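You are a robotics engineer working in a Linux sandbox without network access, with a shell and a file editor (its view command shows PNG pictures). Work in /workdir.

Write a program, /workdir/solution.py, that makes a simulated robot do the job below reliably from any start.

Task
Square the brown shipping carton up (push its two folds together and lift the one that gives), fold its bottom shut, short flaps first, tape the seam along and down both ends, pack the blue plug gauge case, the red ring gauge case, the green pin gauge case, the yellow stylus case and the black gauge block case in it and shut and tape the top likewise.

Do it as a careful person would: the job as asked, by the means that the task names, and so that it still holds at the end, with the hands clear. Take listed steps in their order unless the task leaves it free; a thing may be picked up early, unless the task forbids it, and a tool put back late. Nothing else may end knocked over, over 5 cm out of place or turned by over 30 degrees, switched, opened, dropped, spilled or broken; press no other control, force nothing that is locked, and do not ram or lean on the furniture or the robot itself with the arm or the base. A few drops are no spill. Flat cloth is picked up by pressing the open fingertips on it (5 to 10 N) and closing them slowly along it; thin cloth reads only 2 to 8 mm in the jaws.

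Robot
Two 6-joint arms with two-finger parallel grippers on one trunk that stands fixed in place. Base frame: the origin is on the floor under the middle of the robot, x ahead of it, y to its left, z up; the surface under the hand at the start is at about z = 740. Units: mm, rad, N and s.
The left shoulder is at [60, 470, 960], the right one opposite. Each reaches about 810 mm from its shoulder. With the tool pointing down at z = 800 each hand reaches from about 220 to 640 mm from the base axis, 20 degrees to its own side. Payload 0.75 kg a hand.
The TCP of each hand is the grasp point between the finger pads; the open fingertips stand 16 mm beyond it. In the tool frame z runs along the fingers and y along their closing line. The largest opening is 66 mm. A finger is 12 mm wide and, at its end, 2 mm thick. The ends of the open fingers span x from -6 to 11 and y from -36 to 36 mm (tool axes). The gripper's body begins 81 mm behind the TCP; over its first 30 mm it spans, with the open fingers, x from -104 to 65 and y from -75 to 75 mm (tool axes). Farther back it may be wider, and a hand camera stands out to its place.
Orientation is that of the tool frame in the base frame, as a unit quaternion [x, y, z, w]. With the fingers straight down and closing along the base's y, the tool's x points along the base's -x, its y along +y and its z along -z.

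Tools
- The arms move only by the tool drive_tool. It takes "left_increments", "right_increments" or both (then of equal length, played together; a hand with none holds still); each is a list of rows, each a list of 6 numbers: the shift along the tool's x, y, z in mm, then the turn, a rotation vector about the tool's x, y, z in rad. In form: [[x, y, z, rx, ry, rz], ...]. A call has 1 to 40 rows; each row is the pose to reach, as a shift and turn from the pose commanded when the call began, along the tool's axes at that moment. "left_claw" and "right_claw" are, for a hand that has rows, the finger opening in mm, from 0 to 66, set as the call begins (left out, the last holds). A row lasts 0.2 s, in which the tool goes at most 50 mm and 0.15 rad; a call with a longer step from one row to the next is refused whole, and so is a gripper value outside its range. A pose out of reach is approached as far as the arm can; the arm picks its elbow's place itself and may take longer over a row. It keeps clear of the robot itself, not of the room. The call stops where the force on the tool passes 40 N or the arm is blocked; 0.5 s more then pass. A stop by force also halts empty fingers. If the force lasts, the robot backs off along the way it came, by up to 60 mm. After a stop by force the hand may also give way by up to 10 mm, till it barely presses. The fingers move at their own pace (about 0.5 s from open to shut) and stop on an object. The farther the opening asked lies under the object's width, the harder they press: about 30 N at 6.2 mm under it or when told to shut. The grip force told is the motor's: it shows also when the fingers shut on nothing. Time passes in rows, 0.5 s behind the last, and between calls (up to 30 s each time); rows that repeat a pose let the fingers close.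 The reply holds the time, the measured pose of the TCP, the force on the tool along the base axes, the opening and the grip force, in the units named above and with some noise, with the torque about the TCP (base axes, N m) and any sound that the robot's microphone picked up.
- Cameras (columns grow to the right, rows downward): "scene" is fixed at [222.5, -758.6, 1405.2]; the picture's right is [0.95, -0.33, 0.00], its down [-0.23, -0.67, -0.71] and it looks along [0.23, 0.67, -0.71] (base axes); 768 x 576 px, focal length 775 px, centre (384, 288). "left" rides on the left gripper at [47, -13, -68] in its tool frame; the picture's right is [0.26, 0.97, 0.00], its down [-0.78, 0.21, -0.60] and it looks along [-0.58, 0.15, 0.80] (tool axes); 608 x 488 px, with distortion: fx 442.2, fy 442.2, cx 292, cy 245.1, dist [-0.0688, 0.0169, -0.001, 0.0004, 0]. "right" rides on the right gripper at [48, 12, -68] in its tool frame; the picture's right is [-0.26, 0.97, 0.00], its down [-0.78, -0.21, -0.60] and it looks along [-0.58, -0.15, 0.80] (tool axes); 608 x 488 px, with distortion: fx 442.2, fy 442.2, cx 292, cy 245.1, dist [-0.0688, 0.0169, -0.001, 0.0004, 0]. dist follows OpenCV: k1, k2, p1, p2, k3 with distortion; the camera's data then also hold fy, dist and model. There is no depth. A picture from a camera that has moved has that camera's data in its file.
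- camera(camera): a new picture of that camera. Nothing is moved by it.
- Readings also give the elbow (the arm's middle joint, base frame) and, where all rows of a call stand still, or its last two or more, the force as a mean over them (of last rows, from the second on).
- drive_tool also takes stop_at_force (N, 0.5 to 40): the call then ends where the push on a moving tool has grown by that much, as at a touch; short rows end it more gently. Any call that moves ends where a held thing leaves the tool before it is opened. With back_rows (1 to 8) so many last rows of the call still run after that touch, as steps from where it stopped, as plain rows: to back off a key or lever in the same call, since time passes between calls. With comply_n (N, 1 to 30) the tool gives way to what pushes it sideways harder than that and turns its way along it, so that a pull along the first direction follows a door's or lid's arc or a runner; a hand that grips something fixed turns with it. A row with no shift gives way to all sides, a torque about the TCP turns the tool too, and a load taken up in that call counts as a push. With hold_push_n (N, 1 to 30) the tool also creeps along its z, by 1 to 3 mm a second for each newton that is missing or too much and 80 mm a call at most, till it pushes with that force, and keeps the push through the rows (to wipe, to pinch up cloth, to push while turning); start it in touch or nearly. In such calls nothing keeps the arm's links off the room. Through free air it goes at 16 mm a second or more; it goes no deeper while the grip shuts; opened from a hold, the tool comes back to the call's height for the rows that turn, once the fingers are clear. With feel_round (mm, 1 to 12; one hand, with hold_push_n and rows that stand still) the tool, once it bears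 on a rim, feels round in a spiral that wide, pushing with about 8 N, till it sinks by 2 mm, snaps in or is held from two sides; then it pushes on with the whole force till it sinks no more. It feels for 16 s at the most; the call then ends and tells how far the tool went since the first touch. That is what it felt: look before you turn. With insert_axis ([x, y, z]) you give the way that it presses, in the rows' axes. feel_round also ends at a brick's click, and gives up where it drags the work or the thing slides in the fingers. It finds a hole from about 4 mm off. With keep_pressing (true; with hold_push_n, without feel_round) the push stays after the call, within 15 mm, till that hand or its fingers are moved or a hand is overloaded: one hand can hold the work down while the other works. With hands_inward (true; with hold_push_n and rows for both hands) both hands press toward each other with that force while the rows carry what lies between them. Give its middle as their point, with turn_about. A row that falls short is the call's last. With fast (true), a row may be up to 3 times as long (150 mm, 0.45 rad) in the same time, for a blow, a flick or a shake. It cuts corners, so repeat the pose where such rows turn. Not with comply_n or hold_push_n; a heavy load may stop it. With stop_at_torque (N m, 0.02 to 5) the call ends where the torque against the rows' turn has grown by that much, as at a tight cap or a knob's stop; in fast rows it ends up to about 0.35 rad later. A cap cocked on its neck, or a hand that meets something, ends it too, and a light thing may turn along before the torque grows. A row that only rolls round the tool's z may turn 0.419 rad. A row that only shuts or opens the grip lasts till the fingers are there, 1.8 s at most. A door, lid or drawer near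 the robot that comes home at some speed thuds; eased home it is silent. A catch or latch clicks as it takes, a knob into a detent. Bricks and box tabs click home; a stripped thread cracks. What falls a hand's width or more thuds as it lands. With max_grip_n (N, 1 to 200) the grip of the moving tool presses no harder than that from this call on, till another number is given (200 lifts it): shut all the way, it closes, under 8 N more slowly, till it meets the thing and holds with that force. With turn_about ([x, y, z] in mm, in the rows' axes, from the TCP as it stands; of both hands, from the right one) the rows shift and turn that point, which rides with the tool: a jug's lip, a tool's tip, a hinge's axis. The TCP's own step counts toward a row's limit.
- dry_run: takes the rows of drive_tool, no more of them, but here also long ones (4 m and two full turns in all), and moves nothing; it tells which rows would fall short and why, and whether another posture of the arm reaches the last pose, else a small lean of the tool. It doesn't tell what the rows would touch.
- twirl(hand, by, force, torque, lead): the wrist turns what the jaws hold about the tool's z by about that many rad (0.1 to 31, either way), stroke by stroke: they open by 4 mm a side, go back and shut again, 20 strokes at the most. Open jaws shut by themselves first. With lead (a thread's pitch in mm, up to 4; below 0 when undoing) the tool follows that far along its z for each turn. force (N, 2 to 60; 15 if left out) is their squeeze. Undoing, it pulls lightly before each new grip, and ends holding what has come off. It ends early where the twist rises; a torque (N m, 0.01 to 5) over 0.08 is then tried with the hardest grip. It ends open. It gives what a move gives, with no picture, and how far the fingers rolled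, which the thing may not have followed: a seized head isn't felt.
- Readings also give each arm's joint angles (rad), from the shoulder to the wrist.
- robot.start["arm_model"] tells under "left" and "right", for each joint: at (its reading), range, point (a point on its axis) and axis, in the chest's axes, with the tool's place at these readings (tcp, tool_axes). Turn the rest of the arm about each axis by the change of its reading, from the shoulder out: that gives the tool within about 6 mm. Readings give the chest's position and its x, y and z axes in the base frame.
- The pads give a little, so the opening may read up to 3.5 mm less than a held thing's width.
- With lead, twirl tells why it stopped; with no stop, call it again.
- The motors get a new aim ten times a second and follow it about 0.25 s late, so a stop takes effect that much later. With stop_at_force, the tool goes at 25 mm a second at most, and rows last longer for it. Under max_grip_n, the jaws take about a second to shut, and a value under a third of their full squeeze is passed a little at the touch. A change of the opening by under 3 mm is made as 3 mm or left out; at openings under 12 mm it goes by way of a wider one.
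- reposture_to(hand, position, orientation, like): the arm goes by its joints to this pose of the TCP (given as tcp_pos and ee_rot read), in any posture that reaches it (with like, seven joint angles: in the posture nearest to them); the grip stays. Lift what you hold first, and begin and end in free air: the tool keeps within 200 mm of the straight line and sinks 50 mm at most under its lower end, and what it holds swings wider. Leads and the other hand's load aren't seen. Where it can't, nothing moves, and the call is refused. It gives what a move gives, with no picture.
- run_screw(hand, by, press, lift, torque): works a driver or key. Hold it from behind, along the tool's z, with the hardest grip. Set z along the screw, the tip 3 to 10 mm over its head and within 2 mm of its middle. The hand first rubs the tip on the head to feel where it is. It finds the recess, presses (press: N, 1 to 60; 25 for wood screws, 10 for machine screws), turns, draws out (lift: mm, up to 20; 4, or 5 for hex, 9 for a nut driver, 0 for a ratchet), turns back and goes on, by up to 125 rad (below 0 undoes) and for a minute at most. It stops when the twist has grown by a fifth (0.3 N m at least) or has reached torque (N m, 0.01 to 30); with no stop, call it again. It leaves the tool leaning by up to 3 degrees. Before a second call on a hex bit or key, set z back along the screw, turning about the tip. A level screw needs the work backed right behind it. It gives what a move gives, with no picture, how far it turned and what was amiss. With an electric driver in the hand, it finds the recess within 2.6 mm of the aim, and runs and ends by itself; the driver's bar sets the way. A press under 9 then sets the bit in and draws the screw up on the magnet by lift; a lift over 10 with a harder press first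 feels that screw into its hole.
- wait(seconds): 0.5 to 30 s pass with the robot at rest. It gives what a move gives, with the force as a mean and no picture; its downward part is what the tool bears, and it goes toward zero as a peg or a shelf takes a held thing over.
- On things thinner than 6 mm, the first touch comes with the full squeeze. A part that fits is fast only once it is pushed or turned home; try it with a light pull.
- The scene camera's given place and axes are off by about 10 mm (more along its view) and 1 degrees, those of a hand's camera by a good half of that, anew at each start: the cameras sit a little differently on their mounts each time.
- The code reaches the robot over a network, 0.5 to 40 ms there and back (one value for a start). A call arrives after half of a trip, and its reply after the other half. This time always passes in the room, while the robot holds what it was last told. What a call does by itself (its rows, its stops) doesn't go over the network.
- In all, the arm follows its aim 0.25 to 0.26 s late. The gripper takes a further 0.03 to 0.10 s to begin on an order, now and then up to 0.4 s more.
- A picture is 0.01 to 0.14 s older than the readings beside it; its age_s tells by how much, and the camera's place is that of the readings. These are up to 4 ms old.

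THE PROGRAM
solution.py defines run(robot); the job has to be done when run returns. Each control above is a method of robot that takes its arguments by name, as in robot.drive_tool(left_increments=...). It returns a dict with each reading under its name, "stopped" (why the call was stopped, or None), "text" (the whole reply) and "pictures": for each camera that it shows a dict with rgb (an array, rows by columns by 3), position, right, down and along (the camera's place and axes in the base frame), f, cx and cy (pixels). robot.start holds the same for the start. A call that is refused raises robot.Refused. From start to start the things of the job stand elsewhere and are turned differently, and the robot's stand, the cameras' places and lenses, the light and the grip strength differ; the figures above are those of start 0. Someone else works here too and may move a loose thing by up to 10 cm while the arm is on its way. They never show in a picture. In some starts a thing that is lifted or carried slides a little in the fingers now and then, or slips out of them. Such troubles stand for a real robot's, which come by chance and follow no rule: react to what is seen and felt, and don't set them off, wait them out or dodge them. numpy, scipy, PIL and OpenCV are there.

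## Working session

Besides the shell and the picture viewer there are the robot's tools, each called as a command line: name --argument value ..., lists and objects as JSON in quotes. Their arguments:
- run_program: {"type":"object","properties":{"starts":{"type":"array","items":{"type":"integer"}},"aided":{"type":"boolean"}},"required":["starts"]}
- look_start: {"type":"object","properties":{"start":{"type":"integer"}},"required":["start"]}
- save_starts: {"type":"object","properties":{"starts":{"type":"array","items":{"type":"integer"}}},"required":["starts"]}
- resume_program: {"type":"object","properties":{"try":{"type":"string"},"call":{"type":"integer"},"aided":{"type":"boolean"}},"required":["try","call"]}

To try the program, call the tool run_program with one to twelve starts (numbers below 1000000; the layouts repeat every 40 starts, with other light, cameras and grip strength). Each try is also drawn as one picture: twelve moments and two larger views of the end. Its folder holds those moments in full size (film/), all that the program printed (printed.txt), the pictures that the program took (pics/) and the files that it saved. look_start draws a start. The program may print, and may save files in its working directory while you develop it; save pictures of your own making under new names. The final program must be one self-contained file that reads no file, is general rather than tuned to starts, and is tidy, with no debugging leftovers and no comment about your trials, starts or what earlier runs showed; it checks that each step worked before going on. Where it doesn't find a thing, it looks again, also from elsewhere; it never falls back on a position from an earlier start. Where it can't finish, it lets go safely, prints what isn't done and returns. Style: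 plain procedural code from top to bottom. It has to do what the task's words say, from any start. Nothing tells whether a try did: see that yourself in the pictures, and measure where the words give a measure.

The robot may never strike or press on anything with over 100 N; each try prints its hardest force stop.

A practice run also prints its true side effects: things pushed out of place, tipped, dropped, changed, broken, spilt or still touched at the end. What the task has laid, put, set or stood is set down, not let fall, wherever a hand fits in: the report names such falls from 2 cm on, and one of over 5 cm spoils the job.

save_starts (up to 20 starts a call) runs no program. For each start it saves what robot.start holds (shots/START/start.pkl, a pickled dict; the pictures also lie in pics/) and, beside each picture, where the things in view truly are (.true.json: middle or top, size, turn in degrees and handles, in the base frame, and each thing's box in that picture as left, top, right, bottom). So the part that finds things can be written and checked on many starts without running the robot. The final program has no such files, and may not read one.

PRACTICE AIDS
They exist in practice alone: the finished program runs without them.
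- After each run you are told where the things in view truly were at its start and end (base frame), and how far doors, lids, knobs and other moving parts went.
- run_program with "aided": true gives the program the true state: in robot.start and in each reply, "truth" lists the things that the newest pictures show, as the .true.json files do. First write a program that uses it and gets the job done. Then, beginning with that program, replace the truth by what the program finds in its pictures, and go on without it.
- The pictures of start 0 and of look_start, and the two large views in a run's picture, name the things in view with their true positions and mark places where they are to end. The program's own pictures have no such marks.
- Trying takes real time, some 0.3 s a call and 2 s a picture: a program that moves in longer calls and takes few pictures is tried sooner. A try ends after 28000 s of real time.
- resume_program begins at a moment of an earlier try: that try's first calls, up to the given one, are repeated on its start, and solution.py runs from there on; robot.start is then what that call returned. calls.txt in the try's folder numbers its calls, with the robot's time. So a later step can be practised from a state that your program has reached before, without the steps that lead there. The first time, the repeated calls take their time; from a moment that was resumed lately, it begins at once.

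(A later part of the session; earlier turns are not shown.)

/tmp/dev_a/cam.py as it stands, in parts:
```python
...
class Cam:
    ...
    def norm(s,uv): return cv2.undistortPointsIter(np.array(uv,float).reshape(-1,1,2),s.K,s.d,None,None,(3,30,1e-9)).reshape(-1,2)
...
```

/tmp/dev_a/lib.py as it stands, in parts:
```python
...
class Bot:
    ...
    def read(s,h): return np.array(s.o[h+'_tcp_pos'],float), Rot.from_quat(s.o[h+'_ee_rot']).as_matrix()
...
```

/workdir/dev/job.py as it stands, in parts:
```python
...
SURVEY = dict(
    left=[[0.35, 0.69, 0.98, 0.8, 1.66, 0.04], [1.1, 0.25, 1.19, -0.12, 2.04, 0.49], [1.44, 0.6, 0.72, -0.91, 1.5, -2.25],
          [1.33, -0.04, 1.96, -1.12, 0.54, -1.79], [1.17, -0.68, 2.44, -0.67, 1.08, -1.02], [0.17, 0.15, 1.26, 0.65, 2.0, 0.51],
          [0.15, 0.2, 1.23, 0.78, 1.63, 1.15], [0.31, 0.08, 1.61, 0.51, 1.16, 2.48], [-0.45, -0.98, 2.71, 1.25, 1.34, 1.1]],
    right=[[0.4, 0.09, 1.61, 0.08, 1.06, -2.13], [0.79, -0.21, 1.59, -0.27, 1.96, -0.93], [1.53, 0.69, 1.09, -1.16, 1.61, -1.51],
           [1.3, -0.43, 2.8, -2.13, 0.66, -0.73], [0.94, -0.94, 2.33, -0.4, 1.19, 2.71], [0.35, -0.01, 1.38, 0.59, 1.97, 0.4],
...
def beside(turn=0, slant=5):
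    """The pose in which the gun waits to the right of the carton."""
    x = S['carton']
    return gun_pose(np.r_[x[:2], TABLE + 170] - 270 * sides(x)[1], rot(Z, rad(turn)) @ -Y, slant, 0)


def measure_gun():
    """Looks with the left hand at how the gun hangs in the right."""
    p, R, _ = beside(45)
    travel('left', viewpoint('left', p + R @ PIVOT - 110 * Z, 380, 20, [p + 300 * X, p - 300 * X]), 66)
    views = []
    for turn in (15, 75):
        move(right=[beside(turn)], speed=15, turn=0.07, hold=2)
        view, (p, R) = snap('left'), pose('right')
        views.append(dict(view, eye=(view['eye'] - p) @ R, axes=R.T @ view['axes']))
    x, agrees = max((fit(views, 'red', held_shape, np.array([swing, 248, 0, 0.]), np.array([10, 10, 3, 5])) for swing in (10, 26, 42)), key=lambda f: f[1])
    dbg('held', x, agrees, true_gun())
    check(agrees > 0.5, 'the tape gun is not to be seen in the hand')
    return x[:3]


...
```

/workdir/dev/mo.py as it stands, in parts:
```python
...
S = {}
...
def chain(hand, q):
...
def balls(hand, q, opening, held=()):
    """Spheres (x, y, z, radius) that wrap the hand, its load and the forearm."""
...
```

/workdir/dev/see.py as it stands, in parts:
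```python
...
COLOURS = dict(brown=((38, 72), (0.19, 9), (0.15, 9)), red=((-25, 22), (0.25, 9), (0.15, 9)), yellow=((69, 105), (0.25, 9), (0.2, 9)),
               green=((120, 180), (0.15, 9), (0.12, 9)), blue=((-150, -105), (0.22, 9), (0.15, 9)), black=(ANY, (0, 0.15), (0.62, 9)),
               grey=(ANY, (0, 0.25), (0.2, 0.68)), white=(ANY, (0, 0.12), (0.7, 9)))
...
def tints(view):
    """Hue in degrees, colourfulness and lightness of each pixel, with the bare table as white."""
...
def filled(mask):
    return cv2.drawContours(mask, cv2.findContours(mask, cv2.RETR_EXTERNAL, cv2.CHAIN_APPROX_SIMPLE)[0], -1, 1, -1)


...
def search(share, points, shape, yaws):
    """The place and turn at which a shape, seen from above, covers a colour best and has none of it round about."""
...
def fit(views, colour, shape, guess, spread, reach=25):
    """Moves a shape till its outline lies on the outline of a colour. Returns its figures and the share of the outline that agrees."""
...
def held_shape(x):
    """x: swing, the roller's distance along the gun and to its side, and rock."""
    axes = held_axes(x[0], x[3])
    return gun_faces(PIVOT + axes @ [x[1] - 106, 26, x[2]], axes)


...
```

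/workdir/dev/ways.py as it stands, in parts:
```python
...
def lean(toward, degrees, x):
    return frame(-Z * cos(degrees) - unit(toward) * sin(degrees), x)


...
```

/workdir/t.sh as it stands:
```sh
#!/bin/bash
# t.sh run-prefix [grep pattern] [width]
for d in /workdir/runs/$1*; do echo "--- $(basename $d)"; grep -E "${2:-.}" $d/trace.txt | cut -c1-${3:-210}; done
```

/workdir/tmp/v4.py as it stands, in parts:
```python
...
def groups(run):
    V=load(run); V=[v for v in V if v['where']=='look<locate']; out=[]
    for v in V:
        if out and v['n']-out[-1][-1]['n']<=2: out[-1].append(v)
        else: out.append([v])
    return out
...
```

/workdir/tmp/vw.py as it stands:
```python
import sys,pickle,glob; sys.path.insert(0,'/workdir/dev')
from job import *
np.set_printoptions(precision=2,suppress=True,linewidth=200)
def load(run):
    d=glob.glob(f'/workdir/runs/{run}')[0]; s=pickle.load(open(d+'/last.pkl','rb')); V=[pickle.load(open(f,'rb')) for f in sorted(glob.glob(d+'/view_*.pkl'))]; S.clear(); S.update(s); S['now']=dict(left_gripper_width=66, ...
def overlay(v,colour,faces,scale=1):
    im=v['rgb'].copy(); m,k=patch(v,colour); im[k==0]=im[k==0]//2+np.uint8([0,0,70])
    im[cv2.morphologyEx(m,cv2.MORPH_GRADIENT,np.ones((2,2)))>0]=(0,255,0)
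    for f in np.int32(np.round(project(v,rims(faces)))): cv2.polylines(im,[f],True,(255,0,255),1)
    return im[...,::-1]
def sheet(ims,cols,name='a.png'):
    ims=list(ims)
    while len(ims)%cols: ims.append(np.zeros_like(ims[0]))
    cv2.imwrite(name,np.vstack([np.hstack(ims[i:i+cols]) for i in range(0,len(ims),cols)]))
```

View /workdir/tmp/a.png

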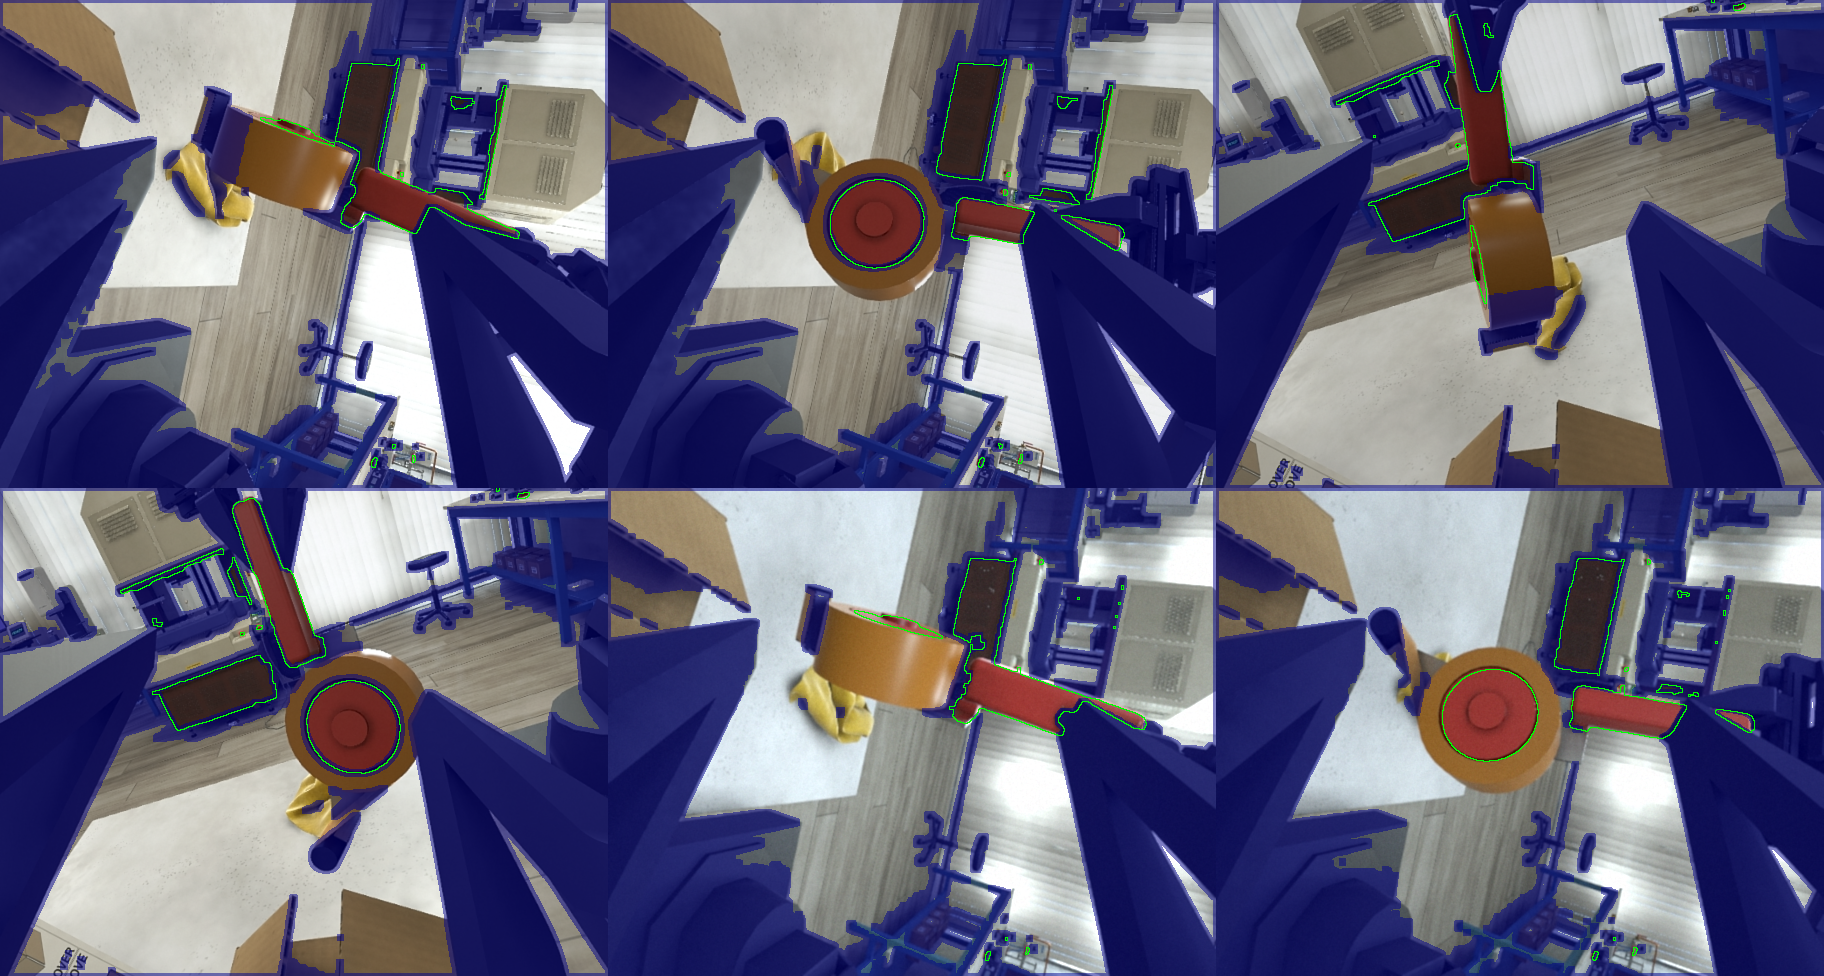

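```bash
cd /workdir/tmp; cat ed.py; cat > g2.py <<'E'
from vw import *
import see,re
def patch2(view, colour):
    hue, strength, light = tints(view)
    hues, strengths, lights = COLOURS[colour]
    mask = np.uint8((hue >= hues[0]) & (hue <= hues[1]) & (strength >= strengths[0]) & (strength <= strengths[1]) & (light >= lights[0]) & (light <= lights[1]))
    known = np.uint8((light > 0.36) | (mask > 0))
    mask = cv2.morphologyEx(cv2.morphologyEx(mask & known, cv2.MORPH_OPEN, np.ones((2, 2))), cv2.MORPH_CLOSE, np.ones((5, 5)))
    mask = filled(mask)
    known=cv2.morphologyEx(known|mask, cv2.MORPH_CLOSE, np.ones((5, 5)))
    return mask, cv2.erode(cv2.morphologyEx(known, cv2.MORPH_OPEN, np.ones((5, 5))), np.ones((7, 7)), borderValue=0)
COLOURS['scarlet']=((-25,20),(0.55,9),(0.15,9))
old=see.patch
for d in sorted(glob.glob('/workdir/runs/067*')):
    run=d.split('/')[-1]; V=load(run); T=open(d+'/trace.txt').read()
    M=[v for v in V if v['where'].startswith('measure_gun')]
    for a,b in zip(M[::2],M[1::2]):
        S['carton']=a['carton']; S['gun']=(26,248,0); views=[]
        for v,turn in ((a,15),(b,75)):
            p,R,_=beside(turn); views.append(dict(v,eye=(v['eye']-p)@R,axes=R.T@v['axes']))
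        out=''
        for f,c in ((old,'red'),(patch2,'red'),(patch2,'scarlet')):
            see.patch=f
            x,q=max((fit(views,c,held_shape,np.array([s,248,0,0.]),np.array([10,10,3,5])) for s in (10,26,42)),key=lambda f:f[1]); out+=f' {np.round(x).astype(int)} {q:.2f} |'
        print(run[9:],b['n'],out,re.search(rf"\. {b['n']} held (.*?) roller\S+ \S+ \S+ (\S+ \S+)",T).groups())
E
python3 g2.py
```

```text
def sub(f,a,b,n=1):
    f='/workdir/dev/%s.py'%f if '/' not in f else f
    s=open(f).read(); assert s.count(a)>=1,(f,a); open(f,'w').write(s.replace(a,b) if n==0 else s.replace(a,b,n))
def between(f,a,b,new):
    f='/workdir/dev/%s.py'%f if '/' not in f else f
    s=open(f).read(); i=s.index(a); j=s.index(b,i+1) if b else len(s); open(f,'w').write(s[:i]+new+s[j:])
118 129  [ 11 221  -2  -5] 0.32 | [ 12 239  -3  -1] 0.67 | [ 11 238  -3   0] 0.73 | ('[11 223 -1 -3] 0.32', 'sw11 rock0')
118 159  [ 12 218   0  -4] 0.32 | [ 13 244  -2   0] 0.72 | [ 12 244  -3  -1] 0.80 | ('[15 218 2 -5] 0.3', 'sw12 rock1')
202 128  [ 16 243  -1  -1] 0.81 | [ 16 242  -1  -1] 0.84 | [ 15 242  -2   0] 0.90 | ('[16 242 -2 0] 0.82', 'sw15 rock1')
202 134  [ 25 243  -2  -1] 0.83 | [ 25 243  -2  -1] 0.87 | [ 25 243  -3  -1] 0.81 | ('[26 243 -2 0] 0.83', 'sw25 rock1')
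202 154  [ 25 245  -3   4] 0.84 | [ 25 245  -3   4] 0.85 | [ 25 245  -4   4] 0.75 | ('[24 245 -4 4] 0.66', 'sw24 rock5')
247 130  [  7 240  -1   0] 0.68 | [  7 241  -1   0] 0.78 | [  7 240  -3   0] 0.78 | ('[8 242 -1 0] 0.69', 'sw7 rock0')
247 136  [ 25 241  -3   0] 0.77 | [ 25 241  -3   0] 0.79 | [ 24 242  -4  -1] 0.75 | ('[25 244 -2 0] 0.78', 'sw24 rock0')
247 171  [  7 245  -1   0] 0.66 | [  7 245   0   0] 0.71 | [  7 244  -2   0] 0.80 | ('[7 245 -1 0] 0.66', 'sw6 rock1')
247 177  [ 26 245  -1   0] 0.75 | [ 26 245  -1   0] 0.75 | [ 25 245  -1   0] 0.80 | ('[26 246 -1 -1] 0.74', 'sw24 rock0')
247 212  [  8 246  -1   1] 0.64 | [ 20 247   0  13] 0.37 | [  8 245   0   1] 0.76 | ('[8 246 0 0] 0.62', 'sw7 rock1')
247 218  [ 27 247  -1   1] 0.58 | [ 37 252   0  10] 0.47 | [ 26 246  -2   1] 0.67 | ('[26 247 -1 1] 0.62', 'sw24 rock0')
247 258  [  4 243   0  -1] 0.65 | [ 17 243   0  15] 0.37 | [  5 242   0   0] 0.78 | ('[6 243 -1 0] 0.66', 'sw5 rock1')
247 264  [ 25 243   1   1] 0.62 | [ 39 247   2  12] 0.40 | [ 36 243   2   9] 0.43 | ('[26 244 -1 0] 0.62', 'sw24 rock0')
333 145  [ 10 241   0   0] 0.37 | [ 10 243   0   0] 0.61 | [ 10 241   1   0] 0.63 | ('[12 243 2 0] 0.38', 'sw10 rock0')
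333 176  [ 10 248   2   5] 0.48 | [ 10 245   1   1] 0.61 | [ 10 242   2   1] 0.75 | ('[10 246 0 4] 0.51', 'sw9 rock1')
333 182  [ 25 245   2   5] 0.61 | [ 25 244   2   1] 0.80 | [ 24 244   2   1] 0.77 | ('[25 245 0 4] 0.62', 'sw24 rock0')
333 226  [ 11 247  -1   5] 0.46 | [ 11 246  -1   0] 0.69 | [ 10 245  -1   0] 0.78 | ('[11 247 0 4] 0.5', 'sw10 rock0')
333 232  [ 24 246   0   5] 0.59 | [ 24 245   0   1] 0.86 | [ 24 245  -1   1] 0.80 | ('[24 246 0 5] 0.58', 'sw23 rock1')
333 252  [ 26 247   0   5] 0.73 | [ 25 246   0   5] 0.90 | [ 25 246  -1   5] 0.98 | ('[26 245 -1 5] 0.82', 'sw25 rock5')
385 150  [ 12 241  -1   0] 0.57 | [ 12 242  -1   0] 0.72 | [ 11 242  -2   0] 0.80 | ('[12 242 -1 0] 0.59', 'sw11 rock1')
385 156  [ 25 242  -1   0] 0.74 | [ 25 242  -1   0] 0.77 | [ 25 242  -1   0] 0.75 | ('[25 242 -2 0] 0.73', 'sw24 rock0')
385 176  [ 25 244   1   5] 0.65 | [ 35 252  -2  15] 0.37 | [ 26 244   0   7] 0.69 | ('[33 248 -2 13] 0.44', 'sw24 rock5')
385 207  [ 12 243  -1   0] 0.60 | [ 12 245   0   0] 0.66 | [ 11 243  -1   0] 0.75 | ('[11 244 -2 0] 0.63', 'sw10 rock1')
385 213  [ 26 245  -1   0] 0.63 | [ 26 245  -1   0] 0.72 | [ 25 245  -2   0] 0.74 | ('[26 245 -2 0] 0.7', 'sw24 rock1')
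385 233  [ 25 245   0   4] 0.67 | [ 25 245   0   5] 0.69 | [ 25 245   0   5] 0.72 | ('[25 246 -1 4] 0.68', 'sw24 rock5')
400 127  [ 11 240  -3   1] 0.33 | [ 11 244  -2  -1] 0.77 | [ 11 243  -3  -1] 0.75 | ('[10 243 -2 -1] 0.61', 'sw10 rock0')
400 133  [ 24 245  -4   0] 0.87 | [ 24 244  -4  -1] 0.89 | [ 24 245  -5   0] 0.73 | ('[24 245 -3 -1] 0.86', 'sw23 rock0')
400 153  [ 23 247  -5   5] 0.56 | [ 23 248  -4   4] 0.67 | [ 23 248  -4   5] 0.64 | ('[23 246 -3 5] 0.62', 'sw23 rock5')
451 119  [ 16 243  -2   0] 0.71 | [ 16 243  -2   0] 0.76 | [ 15 243  -2   0] 0.78 | ('[16 243 -2 0] 0.78', 'sw15 rock1')
451 125  [ 24 243  -2   0] 0.74 | [ 24 243  -2   0] 0.77 | [ 23 243  -3   0] 0.78 | ('[24 243 -2 0] 0.82', 'sw23 rock0')
451 145  [ 24 246  -2   5] 0.67 | [ 24 246  -2   5] 0.68 | [ 23 246  -2   5] 0.73 | ('[23 246 -1 4] 0.73', 'sw23 rock4')
451 368  [ 15 242   0   1] 0.51 | [ 15 243   0   1] 0.57 | [ 15 241   0   1] 0.57 | ('[15 242 -2 0] 0.58', 'sw14 rock0')
451 374  [ 25 243   0   1] 0.74 | [ 25 243   0   1] 0.71 | [ 25 244   0   1] 0.72 | ('[26 244 -2 0] 0.75', 'sw25 rock1')
451 394  [ 26 245   1   4] 0.66 | [ 27 246   0   5] 0.57 | [ 26 246   1   4] 0.70 | ('[26 246 -2 4] 0.69', 'sw25 rock4')
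```

```bash
cd /workdir/tmp; cat > g3.py <<'E'
exec(open('g2.py').read().split("for d in")[0])
ims=[]
import vw
for run,ns in (('067_start247',(262,264)),('067_start385',(174,176)),('067_start451',(366,368))):
    V=load(run); M=[v for v in V if v['n'] in ns]
    a,b=M; S['carton']=a['carton']; S['gun']=(26,248,0); views=[]
    for v,turn in ((a,15),(b,75)):
        p,R,_=beside(turn); views.append(dict(v,eye=(v['eye']-p)@R,axes=R.T@v['axes']))
    see.patch=vw.patch=patch2
    x,q=max((fit(views,'scarlet',held_shape,np.array([s,248,0,0.]),np.array([10,10,3,5])) for s in (10,26,42)),key=lambda f:f[1]); print(x,q)
    ims+=[overlay(v,'scarlet',held_shape(x)[:6]) for v in views]
    for v,im in zip(views,ims[-2:]):
        im=np.ascontiguousarray(im)
sheet([ims[i] for i in (0,2,4,1,3,5)],3)
E
python3 g3.py
```

```text
[ 35.91 242.97   1.85   9.33] 0.4264705882352941
[ 26.12 243.61   0.18   6.53] 0.6867924528301886
[ 14.9  241.05  -0.42   1.33] 0.5726495726495726
```

View /workdir/tmp/a.png

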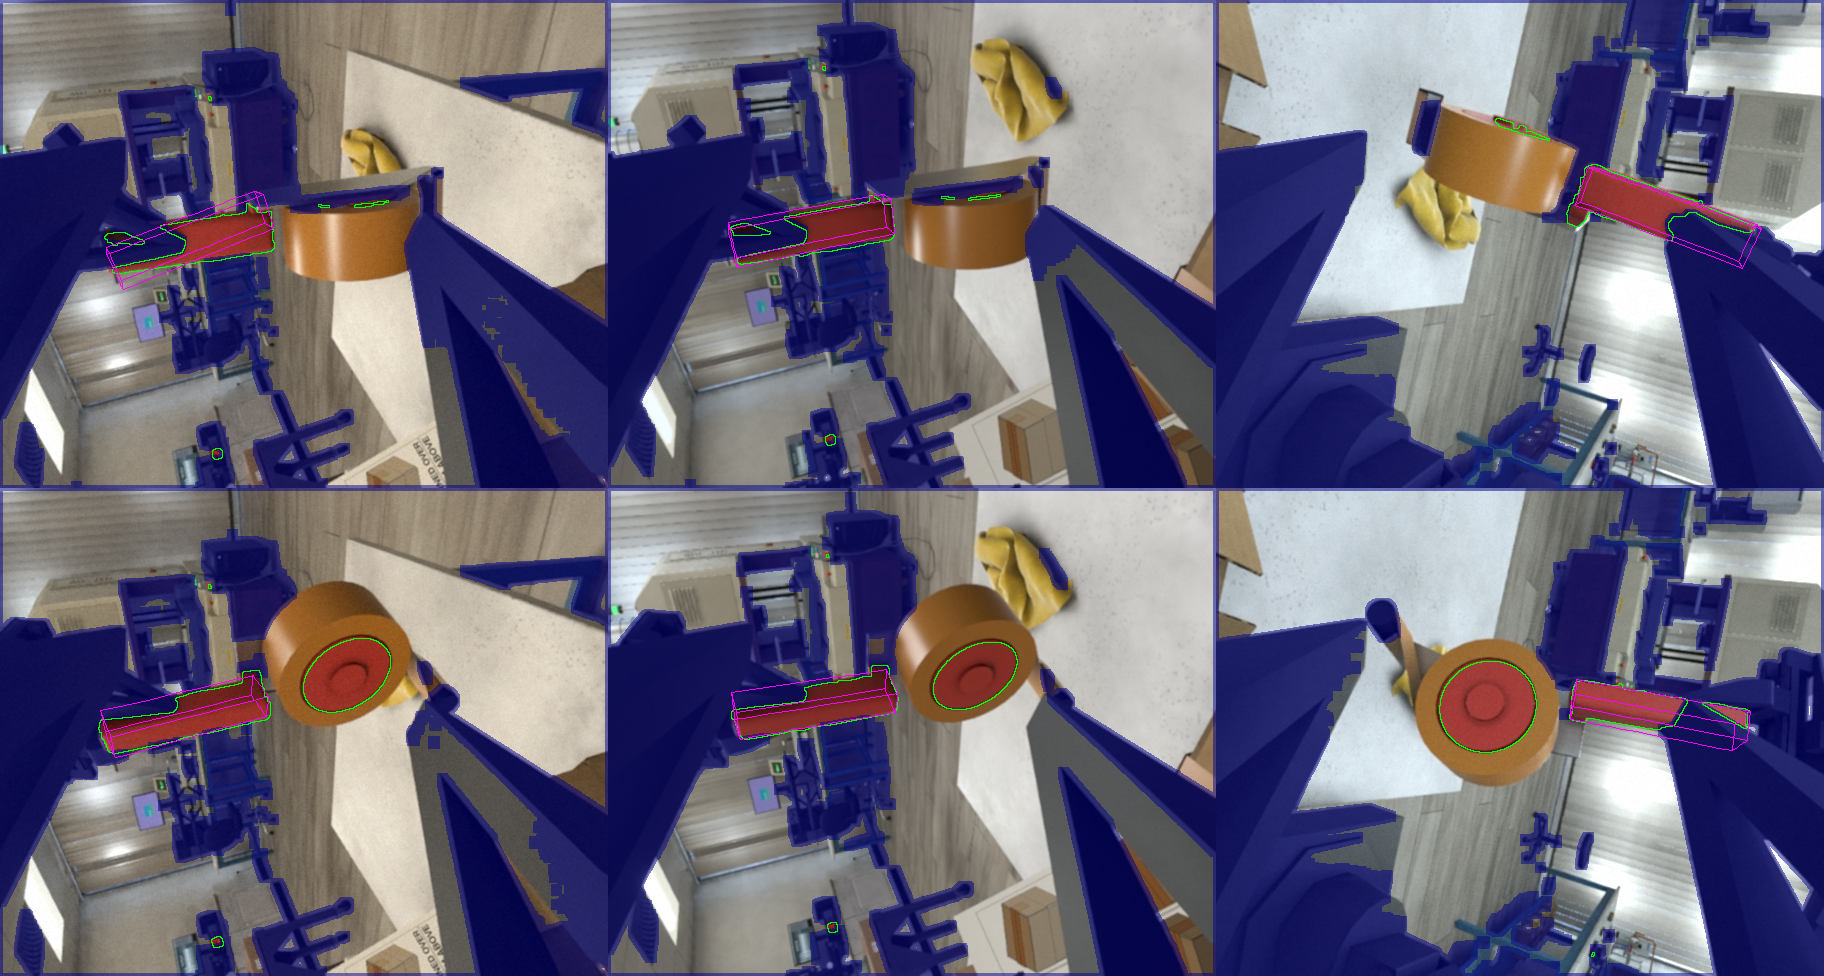

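```bash
cd /workdir; grep -h '>>' runs/0[56]*/trace.txt | cut -c1-200 | sed 's/hand out of reach, approached as far as the arm can//' | awk '{k=$0; gsub(/[0-9.]+/,"",k); c[k]++} END{for(k in c) print c[k],k}'; grep -c '>>' runs/06*/trace.txt | grep -v ':0'; sed -n '169,176p' runs/067_start118/calls.txt | cut -c1-400;  ./t.sh 067_start307 . 200 | sed -n '/step 2/,$p' | cut -c1-190 | awk '!/locate side/ || !s[$2]++' | head -60
```

```text
17   >>  right  row  (row : the arm would meet the robot's body; short by  mm and  rad)
runs/067_start118/trace.txt:6
runs/067_start307/trace.txt:11
169 456.5 s drive_tool
170 457.8 s drive_tool
171 463.2 s drive_tool
172 467.3 s drive_tool
173 470.3 s drive_tool
174 471.6 s drive_tool
175 471.6 s camera
176 471.7 s camera
=== step 2 square call 56 t=119 real 227
   . 60 locate side [286 -83] [-23 1 5 0 0 0] q0.90 | M[282 -82 746] y-23 t-0,-0
   . 60 plan [15 -30] 24.0 0 9
#63 approach<slide l[305 94 755] e[-1 1 -2] F[1 -1 2] w0 r[275 -209 757] e[-2 0 0] F[1 1 3] w0   | M[282 -82 747] y-23 t-0,-0 
#64 slide<lay_out l[305 96 750] e[-2 3 1] F[-2 5 17] w0 r[274 -210 753] e[-2 -1 4] F[-3 -4 33] w0   | M[282 -82 746] y-23 t0,0 
#65 slide<lay_out l[244 55 750] e[-4 -1 1] F[-2 9 11] w0 r[347 -230 753] e[3 2 4] F[-8 -2 17] w0   | M[296 -109 746] y2 t0,0 
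#66 slide<lay_out l[247 56 808] e[-1 0 -1] F[-1 0 -2] w0 r[344 -233 806] e[0 -1 -3] F[0 0 -4] w0   | M[296 -109 747] y2 t-0,0 
   . 70 locate side [301 -112] [2 1 7 -1 -1 0] q0.84 | M[297 -109 747] y2 t-0,0
   . 70 plan [0 0] 0.0 0 6
#73 square l[291 100 742] e[-1 3 1] F[-5 14 21] w0 r[308 -331 740] e[-2 -1 1] F[-3 -1 17] w65   | M[297 -109 747] y2 t-0,0 
#74 square l[290 82 742] e[-3 -5 1] F[-5 21 7] w0 r[310 -315 741] e[1 5 1] F[-4 -20 6] w66   | M[297 -113 746] y3 t0,0 
#75 square l[290 81 742] e[-2 -5 1] F[-4 21 9] w0 r[311 -313 775] e[2 1 -1] F[3 -18 -8] w66   | LW=7 M[297 -112 763] y3 t-3,-0 
#76 square l[289 78 742] e[-4 -8 1] F[-3 0 5] w0 r[305 -267 851] e[-2 8 0] F[-2 -3 0] w66   | M[298 -118 747] y3 t-0,0 
#77 square l[289 80 742] e[-3 -6 1] F[2 -10 7] w0 r[301 -223 880] e[-5 6 -5] F[-3 -6 0] w66   | M[298 -118 747] y3 t-0,0 
#78 square l[289 82 742] e[-3 -4 1] F[0 -6 8] w0 r[297 -195 887] e[-7 5 -10] F[-3 -6 0] w66   | M[298 -118 747] y3 t-0,0 
#79 square l[288 196 939] e[1 -1 -2] F[-1 -1 -3] w0   | M[298 -118 746] y3 t-0,0 
#80 square r[299 -44 841] e[1 -4 -7] F[-5 -11 0] w66   | M[298 -118 747] y3 t-0,0 
#81 square l[291 195 945] e[3 -1 4] F[0 0 -1] w0 r[298 -43 839] e[0 -4 -9] F[0 -2 1] w66   | M[298 -118 747] y3 t-0,0 
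#82 square r[305 -204 894] e[1 -1 -2] F[4 6 -1] w66   | M[298 -118 746] y3 t-0,0 
#83 square r[306 -224 953] e[1 -2 -3] F[0 1 -3] w66   | M[298 -118 746] y3 t-0,0 
   . 87 locate side [345 -50] [-23 107 8 -8 -18 -17] q0.17 | M[298 -118 747] y3 t-0,0
   . 91 locate side [335 -86] [6 57 13 -14 -18 -17] q0.25 | M[298 -118 747] y3 t-0,0
   . 95 locate side [298 -76] [3 64 1 4 17 -5] q0.47 | M[298 -118 747] y3 t-0,0
  !!  Trouble('the carton is not to be seen') ['square:219', 'locate:76']
#97 draw_back<recover r[47 -90 1018] e[0 0 0] F[0 -1 -2] w66   | M[298 -118 747] y3 t-0,0 
#98 draw_back<recover r[37 -90 1191] e[-1 1 0] F[2 -8 -6] w66   | M[298 -118 745] y3 t1,0 
#100 draw_back<recover l[474 159 1015] e[0 0 0] F[0 0 -1] w66   | M[298 -118 745] y3 t1,0 
#101 draw_back<recover l[476 199 1193] e[1 1 -3] F[-7 2 -5] w66   | M[373 -38 744] y90 t-0,-0 
   . 107 locate side [299 -66] [4 71 6 2 17 17] q0.27 | M[298 -118 747] y3 t-0,0
   . 111 locate side [313 -61] [3 74 9 3 17 -17] q0.22 | M[298 -118 747] y3 t-0,0
   . 115 locate side [297 -44] [3 87 -10 6 17 -17] q0.23 | M[298 -118 747] y3 t-0,0
   . 119 locate side [305 -121] [5 0 10 1 5 1] q0.79 | M[298 -118 747] y3 t-0,0
   . 119 plan [0 0] 0.0 0 0
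#123 square l[287 91 742] e[0 3 1] F[-8 14 22] w0 r[316 -337 740] e[-8 1 1] F[-3 -2 20] w65   | M[298 -118 747] y3 t-0,0 
#124 square l[289 85 743] e[1 7 2] F[0 -1 0] w0 r[316 -334 741] e[-7 -7 1] F[1 3 6] w66 stopped in row 3 (left hand): the force on the tool passed its limit a  | M[298 -118 747] y3 t-0,0 
  !!  Trouble('stopped in row 3 (left hand): the force on the tool passed its limit at 40 N (the readings are from after the stop); the commanded pose is now the measured one') ['square:207'
#128 draw_back<recover r[316 -335 741] e[0 0 0] F[0 0 0] w66   | M[298 -118 747] y3 t-0,0 
#129 draw_back<recover r[317 -333 939] e[1 2 -2] F[1 1 -3] w66   | M[298 -118 747] y3 t-0,0 
#131 draw_back<recover l[289 83 745] e[0 -1 1] F[0 -1 1] w12   | M[298 -118 747] y3 t-0,0 
#132 draw_back<recover l[288 107 938] e[1 0 0] F[-1 0 -4] w12   | M[298 -118 747] y3 t-0,0 
  >> 133 right hand out of reach, approached as far as the arm can row 29 (row 29: the arm would meet the robot's body; short by 6.0 mm and 0.122 rad)
  >> 136 right hand out of reach, approached as far as the arm can row 1 (row 1: the arm would meet the robot's body; short by 15.0 mm and 0.14 rad)
   . 138 locate side [304 -119] [3 1 10 1 0 4] q0.76 | M[298 -118 746] y3 t0,0
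   . 142 locate side [304 -119] [3 1 10 1 0 5] q0.75 | M[298 -118 746] y3 t0,0
   . 142 plan [0 0] 0.0 0 5
  >> 144 right hand out of reach, approached as far as the arm can row 3 (row 3: the arm would meet the robot's body; short by 13.0 mm and 0.14 rad)
#145 square l[293 90 777] e[1 0 36] F[-1 1 2] w0 r[228 -442 947] e[-89 -105 208] F[-2 2 2] w66   | M[298 -118 746] y3 t0,0 
  >> 145 right hand out of reach, approached as far as the arm can row 1 (row 1: the arm would meet the robot's body; short by 7.0 mm and 0.0 rad)
#146 square l[291 85 778] e[-1 6 37] F[-2 4 2] w0 r[228 -442 947] e[-88 -115 208] F[-1 -1 2] w66   | M[298 -118 746] y3 t0,0 
  >> 146 right hand out of reach, approached as far as the arm can row 1 (row 1: the arm would meet the robot's body; short by 10.0 mm and 0.017 rad)
#147 square l[291 84 778] e[-1 4 37] F[0 2 2] w0 r[204 -481 957] e[-112 -160 182] F[0 3 -1] w66   | M[298 -118 747] y3 t-0,0 
#148 square l[293 92 771] e[1 12 30] F[1 -1 1] w0 r[183 -548 961] e[-131 -267 110] F[0 5 1] w66   | M[298 -118 747] y3 t-0,0 
#149 square l[291 102 764] e[-1 23 23] F[1 -1 1] w0 r[174 -596 935] e[-136 -361 50] F[1 5 1] w66   | M[298 -118 747] y3 t-0,0 
#150 square l[292 104 764] e[0 24 23] F[1 -2 1] w0 r[174 -617 914] e[-135 -410 17] F[0 5 2] w66   | M[298 -118 747] y3 t-0,0 
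#151 square l[288 202 974] e[2 13 33] F[0 0 -3] w0   | M[298 -118 746] y3 t0,0 
#152 square r[178 -651 864] e[-122 -604 16] F[-1 -4 4] w66 stopped in row 12 (right hand): the force on the tool passed its limit  | M[298 -118 746] y3 t0,0 
  !!  Trouble('stopped in row 12 (right hand): the force on the tool passed its limit at 50 N (the readings are from after the stop); the commanded pose is now the measured one') ['square:21
#155 draw_back<recover r[178 -651 864] e[0 0 0] F[0 0 0] w66   | M[298 -118 746] y3 t0,0 
#156 draw_back<recover r[169 -673 902] e[-1 1 0] F[0 -4 -5] w66   | M[298 -118 745] y3 t1,0 
#158 draw_back<recover l[289 202 975] e[0 0 0] F[-1 0 -1] w12   | M[298 -118 745] y3 t1,0 
```

```bash
cd /workdir/tmp; cat > b1.py <<'E'
from vw import *
V=load('067_start118')
def dist(q,hand='right'):
    B=balls(hand,q,66)[:-4]; f=S[hand]['foot'][0]; p,R,pts,_=chain(hand,q)
    # column below the shoulder, upper arm
    c=np.c_[np.full(len(B),f[0]),np.full(len(B),f[1]),np.clip(B[:,2],833,f[2])]
    d1=np.linalg.norm(B[:,:3]-c,axis=1)-B[:,3]
    e=pts[2]-f; t=np.clip((B[:,:3]-f)@e/(e@e),0,1); d2=np.linalg.norm(B[:,:3]-f-t[:,None]*e,axis=1)-B[:,3]
    return f"col {d1.min():.0f}({d1.argmin()}) upper {d2.min():.0f}({d2.argmin()}) tip {np.round(p)} wrist {np.round(pts[3])} low {np.min(B[:,2]-B[:,3]):.0f}"
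a=ik('right',*at([266,-533,852],lean(-X,-4,-X))[:2]); b=np.array(SURVEY['right'][-1])
print(a)
for t in np.linspace(0,1,11): print(round(t,1),dist(a+t*(b-a)))
for h in HANDS:
    for q in SURVEY[h]: print(h,q,dist(np.array(q),h))
for v in V:
    if v['n'] in (176,178,180,192): print(v['n'],v['q'],dist(v['q']+S['right']['offset']))
E
python3 b1.py
```

```text
[-0.28 -0.18  2.47 -0.02  0.91 -0.27]
0.0 col 140(11) upper 140(11) tip [ 269. -533.  868.] wrist [ 283. -533. 1067.] low 851
0.1 col 121(11) upper 121(11) tip [ 246. -529.  867.] wrist [ 268. -551. 1065.] low 848
0.2 col 106(11) upper 106(11) tip [ 228. -520.  869.] wrist [ 252. -566. 1062.] low 848
0.3 col 96(11) upper 95(11) tip [ 214. -509.  874.] wrist [ 234. -579. 1060.] low 850
0.4 col 88(9) upper 88(9) tip [ 207. -497.  881.] wrist [ 216. -590. 1057.] low 856
0.5 col 86(9) upper 86(9) tip [ 204. -485.  890.] wrist [ 198. -598. 1055.] low 865
0.6 col 84(2) upper 85(6) tip [ 206. -476.  901.] wrist [ 179. -604. 1052.] low 876
0.7 col 71(6) upper 71(6) tip [ 211. -469.  914.] wrist [ 160. -607. 1049.] low 891
0.8 col 61(6) upper 61(6) tip [ 219. -465.  929.] wrist [ 142. -609. 1046.] low 898
0.9 col 58(6) upper 58(6) tip [ 228. -466.  946.] wrist [ 125. -608. 1042.] low 896
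1.0 col 60(6) upper 58(6) tip [ 237. -471.  964.] wrist [ 109. -605. 1039.] low 896
left [0.35, 0.69, 0.98, 0.8, 1.66, 0.04] col 448(11) upper 225(11) tip [485. 163. 990.] wrist [ 563.  286. 1127.] low 952
left [1.1, 0.25, 1.19, -0.12, 2.04, 0.49] col 361(3) upper 190(11) tip [ 243.  155. 1090.] wrist [ 254.   86. 1277.] low 1065
left [1.44, 0.6, 0.72, -0.91, 1.5, -2.25] col 485(13) upper 241(13) tip [ 287.  -59. 1135.] wrist [ 125.  -36. 1250.] low 1101
left [1.33, -0.04, 1.96, -1.12, 0.54, -1.79] col 329(13) upper 246(15) tip [ 263.   30. 1061.] wrist [ 138.  149. 1161.] low 1010
left [1.17, -0.68, 2.44, -0.67, 1.08, -1.02] col 157(6) upper 155(6) tip [ 246.  310. 1023.] wrist [ 119.  329. 1176.] low 992
left [0.17, 0.15, 1.26, 0.65, 2.0, 0.51] col 362(3) upper 195(11) tip [ 377.  303. 1142.] wrist [ 453.  402. 1299.] low 1113
left [0.15, 0.2, 1.23, 0.78, 1.63, 1.15] col 414(7) upper 240(7) tip [ 457.  267. 1145.] wrist [ 469.  407. 1287.] low 1119
left [0.31, 0.08, 1.61, 0.51, 1.16, 2.48] col 335(13) upper 251(13) tip [ 453.  250. 1053.] wrist [ 422.  353. 1222.] low 1031
left [-0.45, -0.98, 2.71, 1.25, 1.34, 1.1] col 112(13) upper 112(13) tip [ 244.  354. 1064.] wrist [ 132.  504. 1131.] low 994
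right [0.4, 0.09, 1.61, 0.08, 1.06, -2.13] col 379(7) upper 252(15) tip [ 478. -278. 1027.] wrist [ 416. -319. 1212.] low 998
right [0.79, -0.21, 1.59, -0.27, 1.96, -0.93] col 269(3) upper 205(7) tip [ 272. -326. 1132.] wrist [ 267. -262. 1321.] low 1116
right [1.53, 0.69, 1.09, -1.16, 1.61, -1.51] col 457(7) upper 237(7) tip [ 264.   29. 1012.] wrist [  83.   61. 1090.] low 945
right [1.3, -0.43, 2.8, -2.13, 0.66, -0.73] col 113(15) upper 106(15) tip [ 239. -213.  973.] wrist [  98. -336. 1042.] low 898
right [0.94, -0.94, 2.33, -0.4, 1.19, 2.71] col 179(13) upper 155(13) tip [ 232. -357. 1083.] wrist [ 114. -398. 1239.] low 1049
right [0.35, -0.01, 1.38, 0.59, 1.97, 0.4] col 339(0) upper 194(11) tip [ 313. -268. 1153.] wrist [ 392. -349. 1318.] low 1122
right [0.71, 0.58, 0.98, 0.09, 1.72, 2.26] col 440(13) upper 220(13) tip [ 418. -139.  981.] wrist [ 452. -134. 1178.] low 958
right [-0.3, -0.32, 1.77, 0.38, 1.8, 0.53] col 254(0) upper 204(9) tip [ 309. -470. 1113.] wrist [ 311. -546. 1298.] low 1088
right [-0.79, -0.08, 1.55, 0.67, 1.77, 1.46] col 333(1) upper 217(6) tip [ 366. -604. 1136.] wrist [ 298. -706. 1293.] low 1121
right [-0.82, 0.1, 1.58, 0.51, 1.96, -0.17] col 302(0) upper 188(11) tip [ 328. -623. 1066.] wrist [ 327. -753. 1219.] low 1033
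right [-1.23, -0.39, 2.79, 0.98, 1.58, 0.4] col 60(6) upper 58(6) tip [ 237. -471.  964.] wrist [ 109. -605. 1039.] low 896
176 [-0.5  -0.31  2.67  0.52  1.23  0.05] col 79(9) upper 79(9) tip [ 197. -442.  887.] wrist [ 218. -554. 1052.] low 862
178 [ 0.02 -0.59  2.5  -0.21  0.98  1.02] col 144(9) upper 144(9) tip [ 279. -502.  954.] wrist [ 227. -464. 1144.] low 934
180 [-0.04  0.18  2.55 -1.48  0.95  0.75] col 186(15) upper 166(15) tip [ 324. -641.  860.] wrist [ 294. -477.  968.] low 819
192 [-0.42 -0.37  2.52 -0.2   1.43  0.15] col 85(10) upper 82(10) tip [ 150. -558.  923.] wrist [ 244. -549. 1099.] low 898
```

```bash
cd /workdir; for d in runs/06[0-9]*; do n=$(grep -c ' square l.* r\[' $d/trace.txt 2>/dev/null); [ "${n:-0}" -gt 3 ] && { echo "-- $(basename $d)"; grep ' square l.* r\[' $d/trace.txt | head -4 | sed 's/ square//; s/w6[56]//; s/ w0//' | cut -c1-170; }; done
```

```text
-- 060_start7
#73 l[391 -98 743] e[-3 -5 5] F[-11 28 11]  r[479 -490 741] e[0 5 2] F[8 -18 7] w66   | M[445 -296 747] y10 t1,-0 [0.98, 1.07, 0.0, 0.9, 0.29, 0.7, -0.46]
#74 l[391 -98 743] e[-3 -5 5] F[-5 19 13]  r[477 -486 776] e[-1 3 1] F[8 -16 -1] w66   | LW=15 M[444 -294 765] y10 t0,-0 [0.98, 1.07, 0.0, 0.89, 0.28, 0.7, -0.46]
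#75 l[391 -98 743] e[-3 -5 5] F[-2 8 9]  r[469 -449 851] e[-1 1 0] F[1 -6 0] w66   | LW=46 M[441 -275 801] y10 t1,0 [0.98, 1.07, 0.0, 0.88, 0.29, 0.7, -0.47]
#76 l[392 -99 747] e[-3 -2 2] F[-6 11 -2]  r[469 -443 858] e[1 1 1] F[3 -6 1] w66   | LW=50 M[442 -272 807] y10 t2,-0 [0.98, 1.06, 0.0, 0.9, 0.3, 0.7, -0.48]
-- 061_start7
#72 l[381 -87 740] e[-2 0 -1] F[-4 8 8] r[460 -507 741] e[-2 -1 1] F[-4 0 13]    | M[427 -297 746] y11 t-0,0 
#73 l[377 -103 740] e[-8 -6 -1] F[-6 19 6] r[461 -494 741] e[0 2 2] F[7 -19 5]    | M[430 -298 746] y10 t0,-0 
#74 l[377 -102 740] e[-7 -6 -1] F[-11 23 7] r[458 -489 776] e[-1 2 0] F[8 -18 -1]    | LW=14 M[429 -296 764] y10 t-0,-0 
#75 l[378 -102 740] e[-7 -5 -1] F[-6 6 6] r[452 -450 851] e[0 1 1] F[1 -7 0]    | LW=46 M[426 -276 801] y10 t0,-0 
-- 062_start2
#73 l[402 53 741] e[-1 3 0] F[-8 10 15] r[367 -376 740] e[-4 0 1] F[-4 -1 13]    | M[384 -157 747] y-4 t-0,0 
#74 l[396 35 741] e[-6 -5 0] F[-6 23 8] r[371 -366 740] e[0 0 1] F[-7 -24 6]    | M[384 -162 747] y-4 t-0,0 
#75 l[397 34 742] e[-6 -5 1] F[-6 20 7] r[371 -360 776] e[0 0 0] F[-1 -18 -3]    | LW=15 M[384 -159 764] y-4 t0,0 
#76 l[397 35 741] e[-5 -5 0] F[-7 10 8] r[376 -320 852] e[1 0 1] F[-5 -10 6]    | LW=46 M[387 -139 802] y-3 t-0,-0 
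-- 062_start38
#72 l[396 9 740] e[-2 0 -1] F[-9 10 10] r[394 -418 740] e[-1 0 0] F[-1 0 9]    | M[395 -199 746] y0 t-0,-0 
#73 l[386 -10 741] e[-11 -8 0] F[-6 21 7] r[394 -407 740] e[0 1 1] F[-8 -22 11]    | M[397 -204 746] y0 t-0,-0 
#74 l[388 -8 740] e[-9 -7 -1] F[-7 20 8] r[395 -401 775] e[0 2 0] F[-1 -16 -3]    | LW=15 M[398 -200 764] y0 t0,-0 
#75 l[389 -8 741] e[-9 -7 0] F[-6 6 10] r[396 -361 851] e[1 1 0] F[0 -6 -1]    | LW=46 M[398 -180 801] y0 t0,-0 
-- 067_start118
#72 l[396 14 741] e[-3 0 0] F[-8 9 12] r[395 -414 740] e[-2 0 1] F[-1 0 11]    | M[398 -198 746] y-0 t-0,0 
#73 l[388 -4 741] e[-11 -8 0] F[-9 25 9] r[395 -404 740] e[-1 0 1] F[-8 -24 10]    | M[398 -200 746] y0 t0,0 
#74 l[391 -3 741] e[-8 -7 0] F[-5 21 7] r[396 -398 775] e[-1 0 -1] F[0 -20 -2]    | LW=15 M[400 -196 764] y-0 t0,-0 
#75 l[392 -3 741] e[-7 -6 0] F[-6 6 7] r[398 -356 853] e[1 1 2] F[-2 -8 2]    | LW=46 M[401 -175 802] y0 t0,0 
-- 067_start202
#73 l[383 53 741] e[-2 3 0] F[-8 10 14] r[354 -377 740] e[-2 0 1] F[-4 -3 15]    | M[368 -158 747] y-4 t-0,0 
#74 l[378 34 741] e[-6 -5 0] F[-6 25 7] r[358 -366 740] e[1 0 1] F[-8 -25 11]    | M[368 -162 746] y-3 t0,0 
#75 l[379 34 741] e[-6 -6 0] F[-4 20 10] r[358 -361 776] e[1 0 1] F[-2 -18 -2]    | LW=15 M[369 -160 764] y-3 t0,0 
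#76 l[379 34 741] e[-5 -5 0] F[-2 6 10] r[361 -320 853] e[1 0 2] F[-5 -10 6]    | LW=46 M[370 -139 802] y-3 t0,0 
-- 067_start247
#72 l[413 -87 740] e[-1 0 -1] F[-6 10 8] r[487 -509 740] e[-2 -1 1] F[-3 0 12]    | M[456 -299 746] y10 t-0,0 
#73 l[407 -105 741] e[-9 -8 0] F[-7 22 4] r[486 -497 740] e[-1 1 1] F[10 -20 5]    | M[460 -301 747] y9 t0,-0 
#74 l[412 -103 741] e[-4 -5 0] F[-2 14 6] r[485 -490 776] e[-1 2 0] F[7 -18 0]    | LW=15 M[460 -297 764] y9 t0,0 
#75 l[412 -101 741] e[-4 -4 0] F[-2 6 4] r[480 -450 852] e[1 2 1] F[2 -6 -1]    | LW=46 M[457 -276 801] y10 t0,0 
-- 067_start307
#73 l[291 100 742] e[-1 3 1] F[-5 14 21] r[308 -331 740] e[-2 -1 1] F[-3 -1 17]    | M[297 -109 747] y2 t-0,0 
#74 l[290 82 742] e[-3 -5 1] F[-5 21 7] r[310 -315 741] e[1 5 1] F[-4 -20 6]    | M[297 -113 746] y3 t0,0 
#75 l[290 81 742] e[-2 -5 1] F[-4 21 9] r[311 -313 775] e[2 1 -1] F[3 -18 -8]    | LW=7 M[297 -112 763] y3 t-3,-0 
#76 l[289 78 742] e[-4 -8 1] F[-3 0 5] r[305 -267 851] e[-2 8 0] F[-2 -3 0]    | M[298 -118 747] y3 t-0,0 
-- 067_start333
#82 l[368 -105 741] e[-2 3 0] F[-9 15 14] r[338 -534 741] e[-2 0 2] F[-4 1 16]    | M[343 -319 747] y-4 t-0,-0 
#83 l[356 -127 742] e[-13 -9 1] F[-6 26 6] r[340 -526 741] e[-1 -2 2] F[-3 -25 14]    | M[347 -325 747] y-4 t0,-0 
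#84 l[362 -124 741] e[-7 -6 0] F[2 15 8] r[339 -518 775] e[-2 1 -1] F[-2 -18 -2]    | LW=14 M[343 -319 764] y-4 t-0,0 
#85 l[364 -124 742] e[-5 -6 1] F[-1 6 8] r[345 -477 852] e[1 1 1] F[0 -8 0]    | LW=46 M[346 -298 801] y-3 t0,-0 
-- 067_start385
#72 l[365 -76 741] e[0 0 0] F[-2 6 9] r[308 -499 741] e[-3 0 2] F[-6 2 19]    | M[337 -283 747] y-7 t-0,-0 
#73 l[350 -94 741] e[-14 -9 0] F[4 -3 4] r[309 -496 741] e[-3 -7 2] F[-3 -1 5]  stopped in row 5 (right hand): the force on the tool passed its limit   | M[335 -291 747] 
#94 l[356 -95 741] e[-1 0 0] F[-5 10 5] r[311 -519 741] e[-1 0 1] F[-3 1 21]    | M[334 -303 746] y-6 t-0,0 
#95 l[340 -114 741] e[-15 -9 0] F[-7 26 7] r[312 -514 741] e[-1 -4 2] F[-1 -28 20]    | M[333 -311 746] y-4 t0,-0 
-- 067_start400
#72 l[325 -65 742] e[-2 0 1] F[-3 9 10] r[328 -492 740] e[-2 0 1] F[-1 -2 21]    | M[337 -270 747] y2 t-0,0 
#73 l[317 -86 746] e[-10 -10 5] F[-6 18 8] r[328 -484 741] e[-2 -1 1] F[0 -22 17]    | M[338 -277 747] y2 t0,-0 
#74 l[320 -83 744] e[-7 -8 3] F[-2 16 9] r[328 -476 775] e[-2 1 -1] F[1 -19 -2]    | LW=14 M[339 -272 763] y1 t-0,-0 
#75 l[320 -82 742] e[-7 -6 1] F[-1 2 9] r[329 -437 851] e[0 0 1] F[-2 -8 1]    | LW=45 M[340 -251 801] y2 t-0,-0 
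-- 067_start451
#63 l[381 -26 741] e[-1 0 0] F[-3 6 8] r[393 -452 741] e[-1 0 2] F[-2 -1 15]    | M[387 -238 747] y2 t-0,0 
#64 l[369 -47 744] e[-13 -11 3] F[-5 16 6] r[393 -445 741] e[-1 -3 2] F[-4 -23 15]    | M[387 -243 747] y3 t0,-0 
#65 l[373 -43 744] e[-9 -8 3] F[-7 20 8] r[394 -437 775] e[0 -1 -1] F[0 -17 -2]    | LW=14 M[389 -238 763] y2 t0,-0 
#66 l[374 -42 741] e[-8 -7 0] F[-6 8 10] r[393 -397 851] e[0 0 0] F[2 -8 0]    | LW=45 M[389 -217 801] y2 t0,-0 
```

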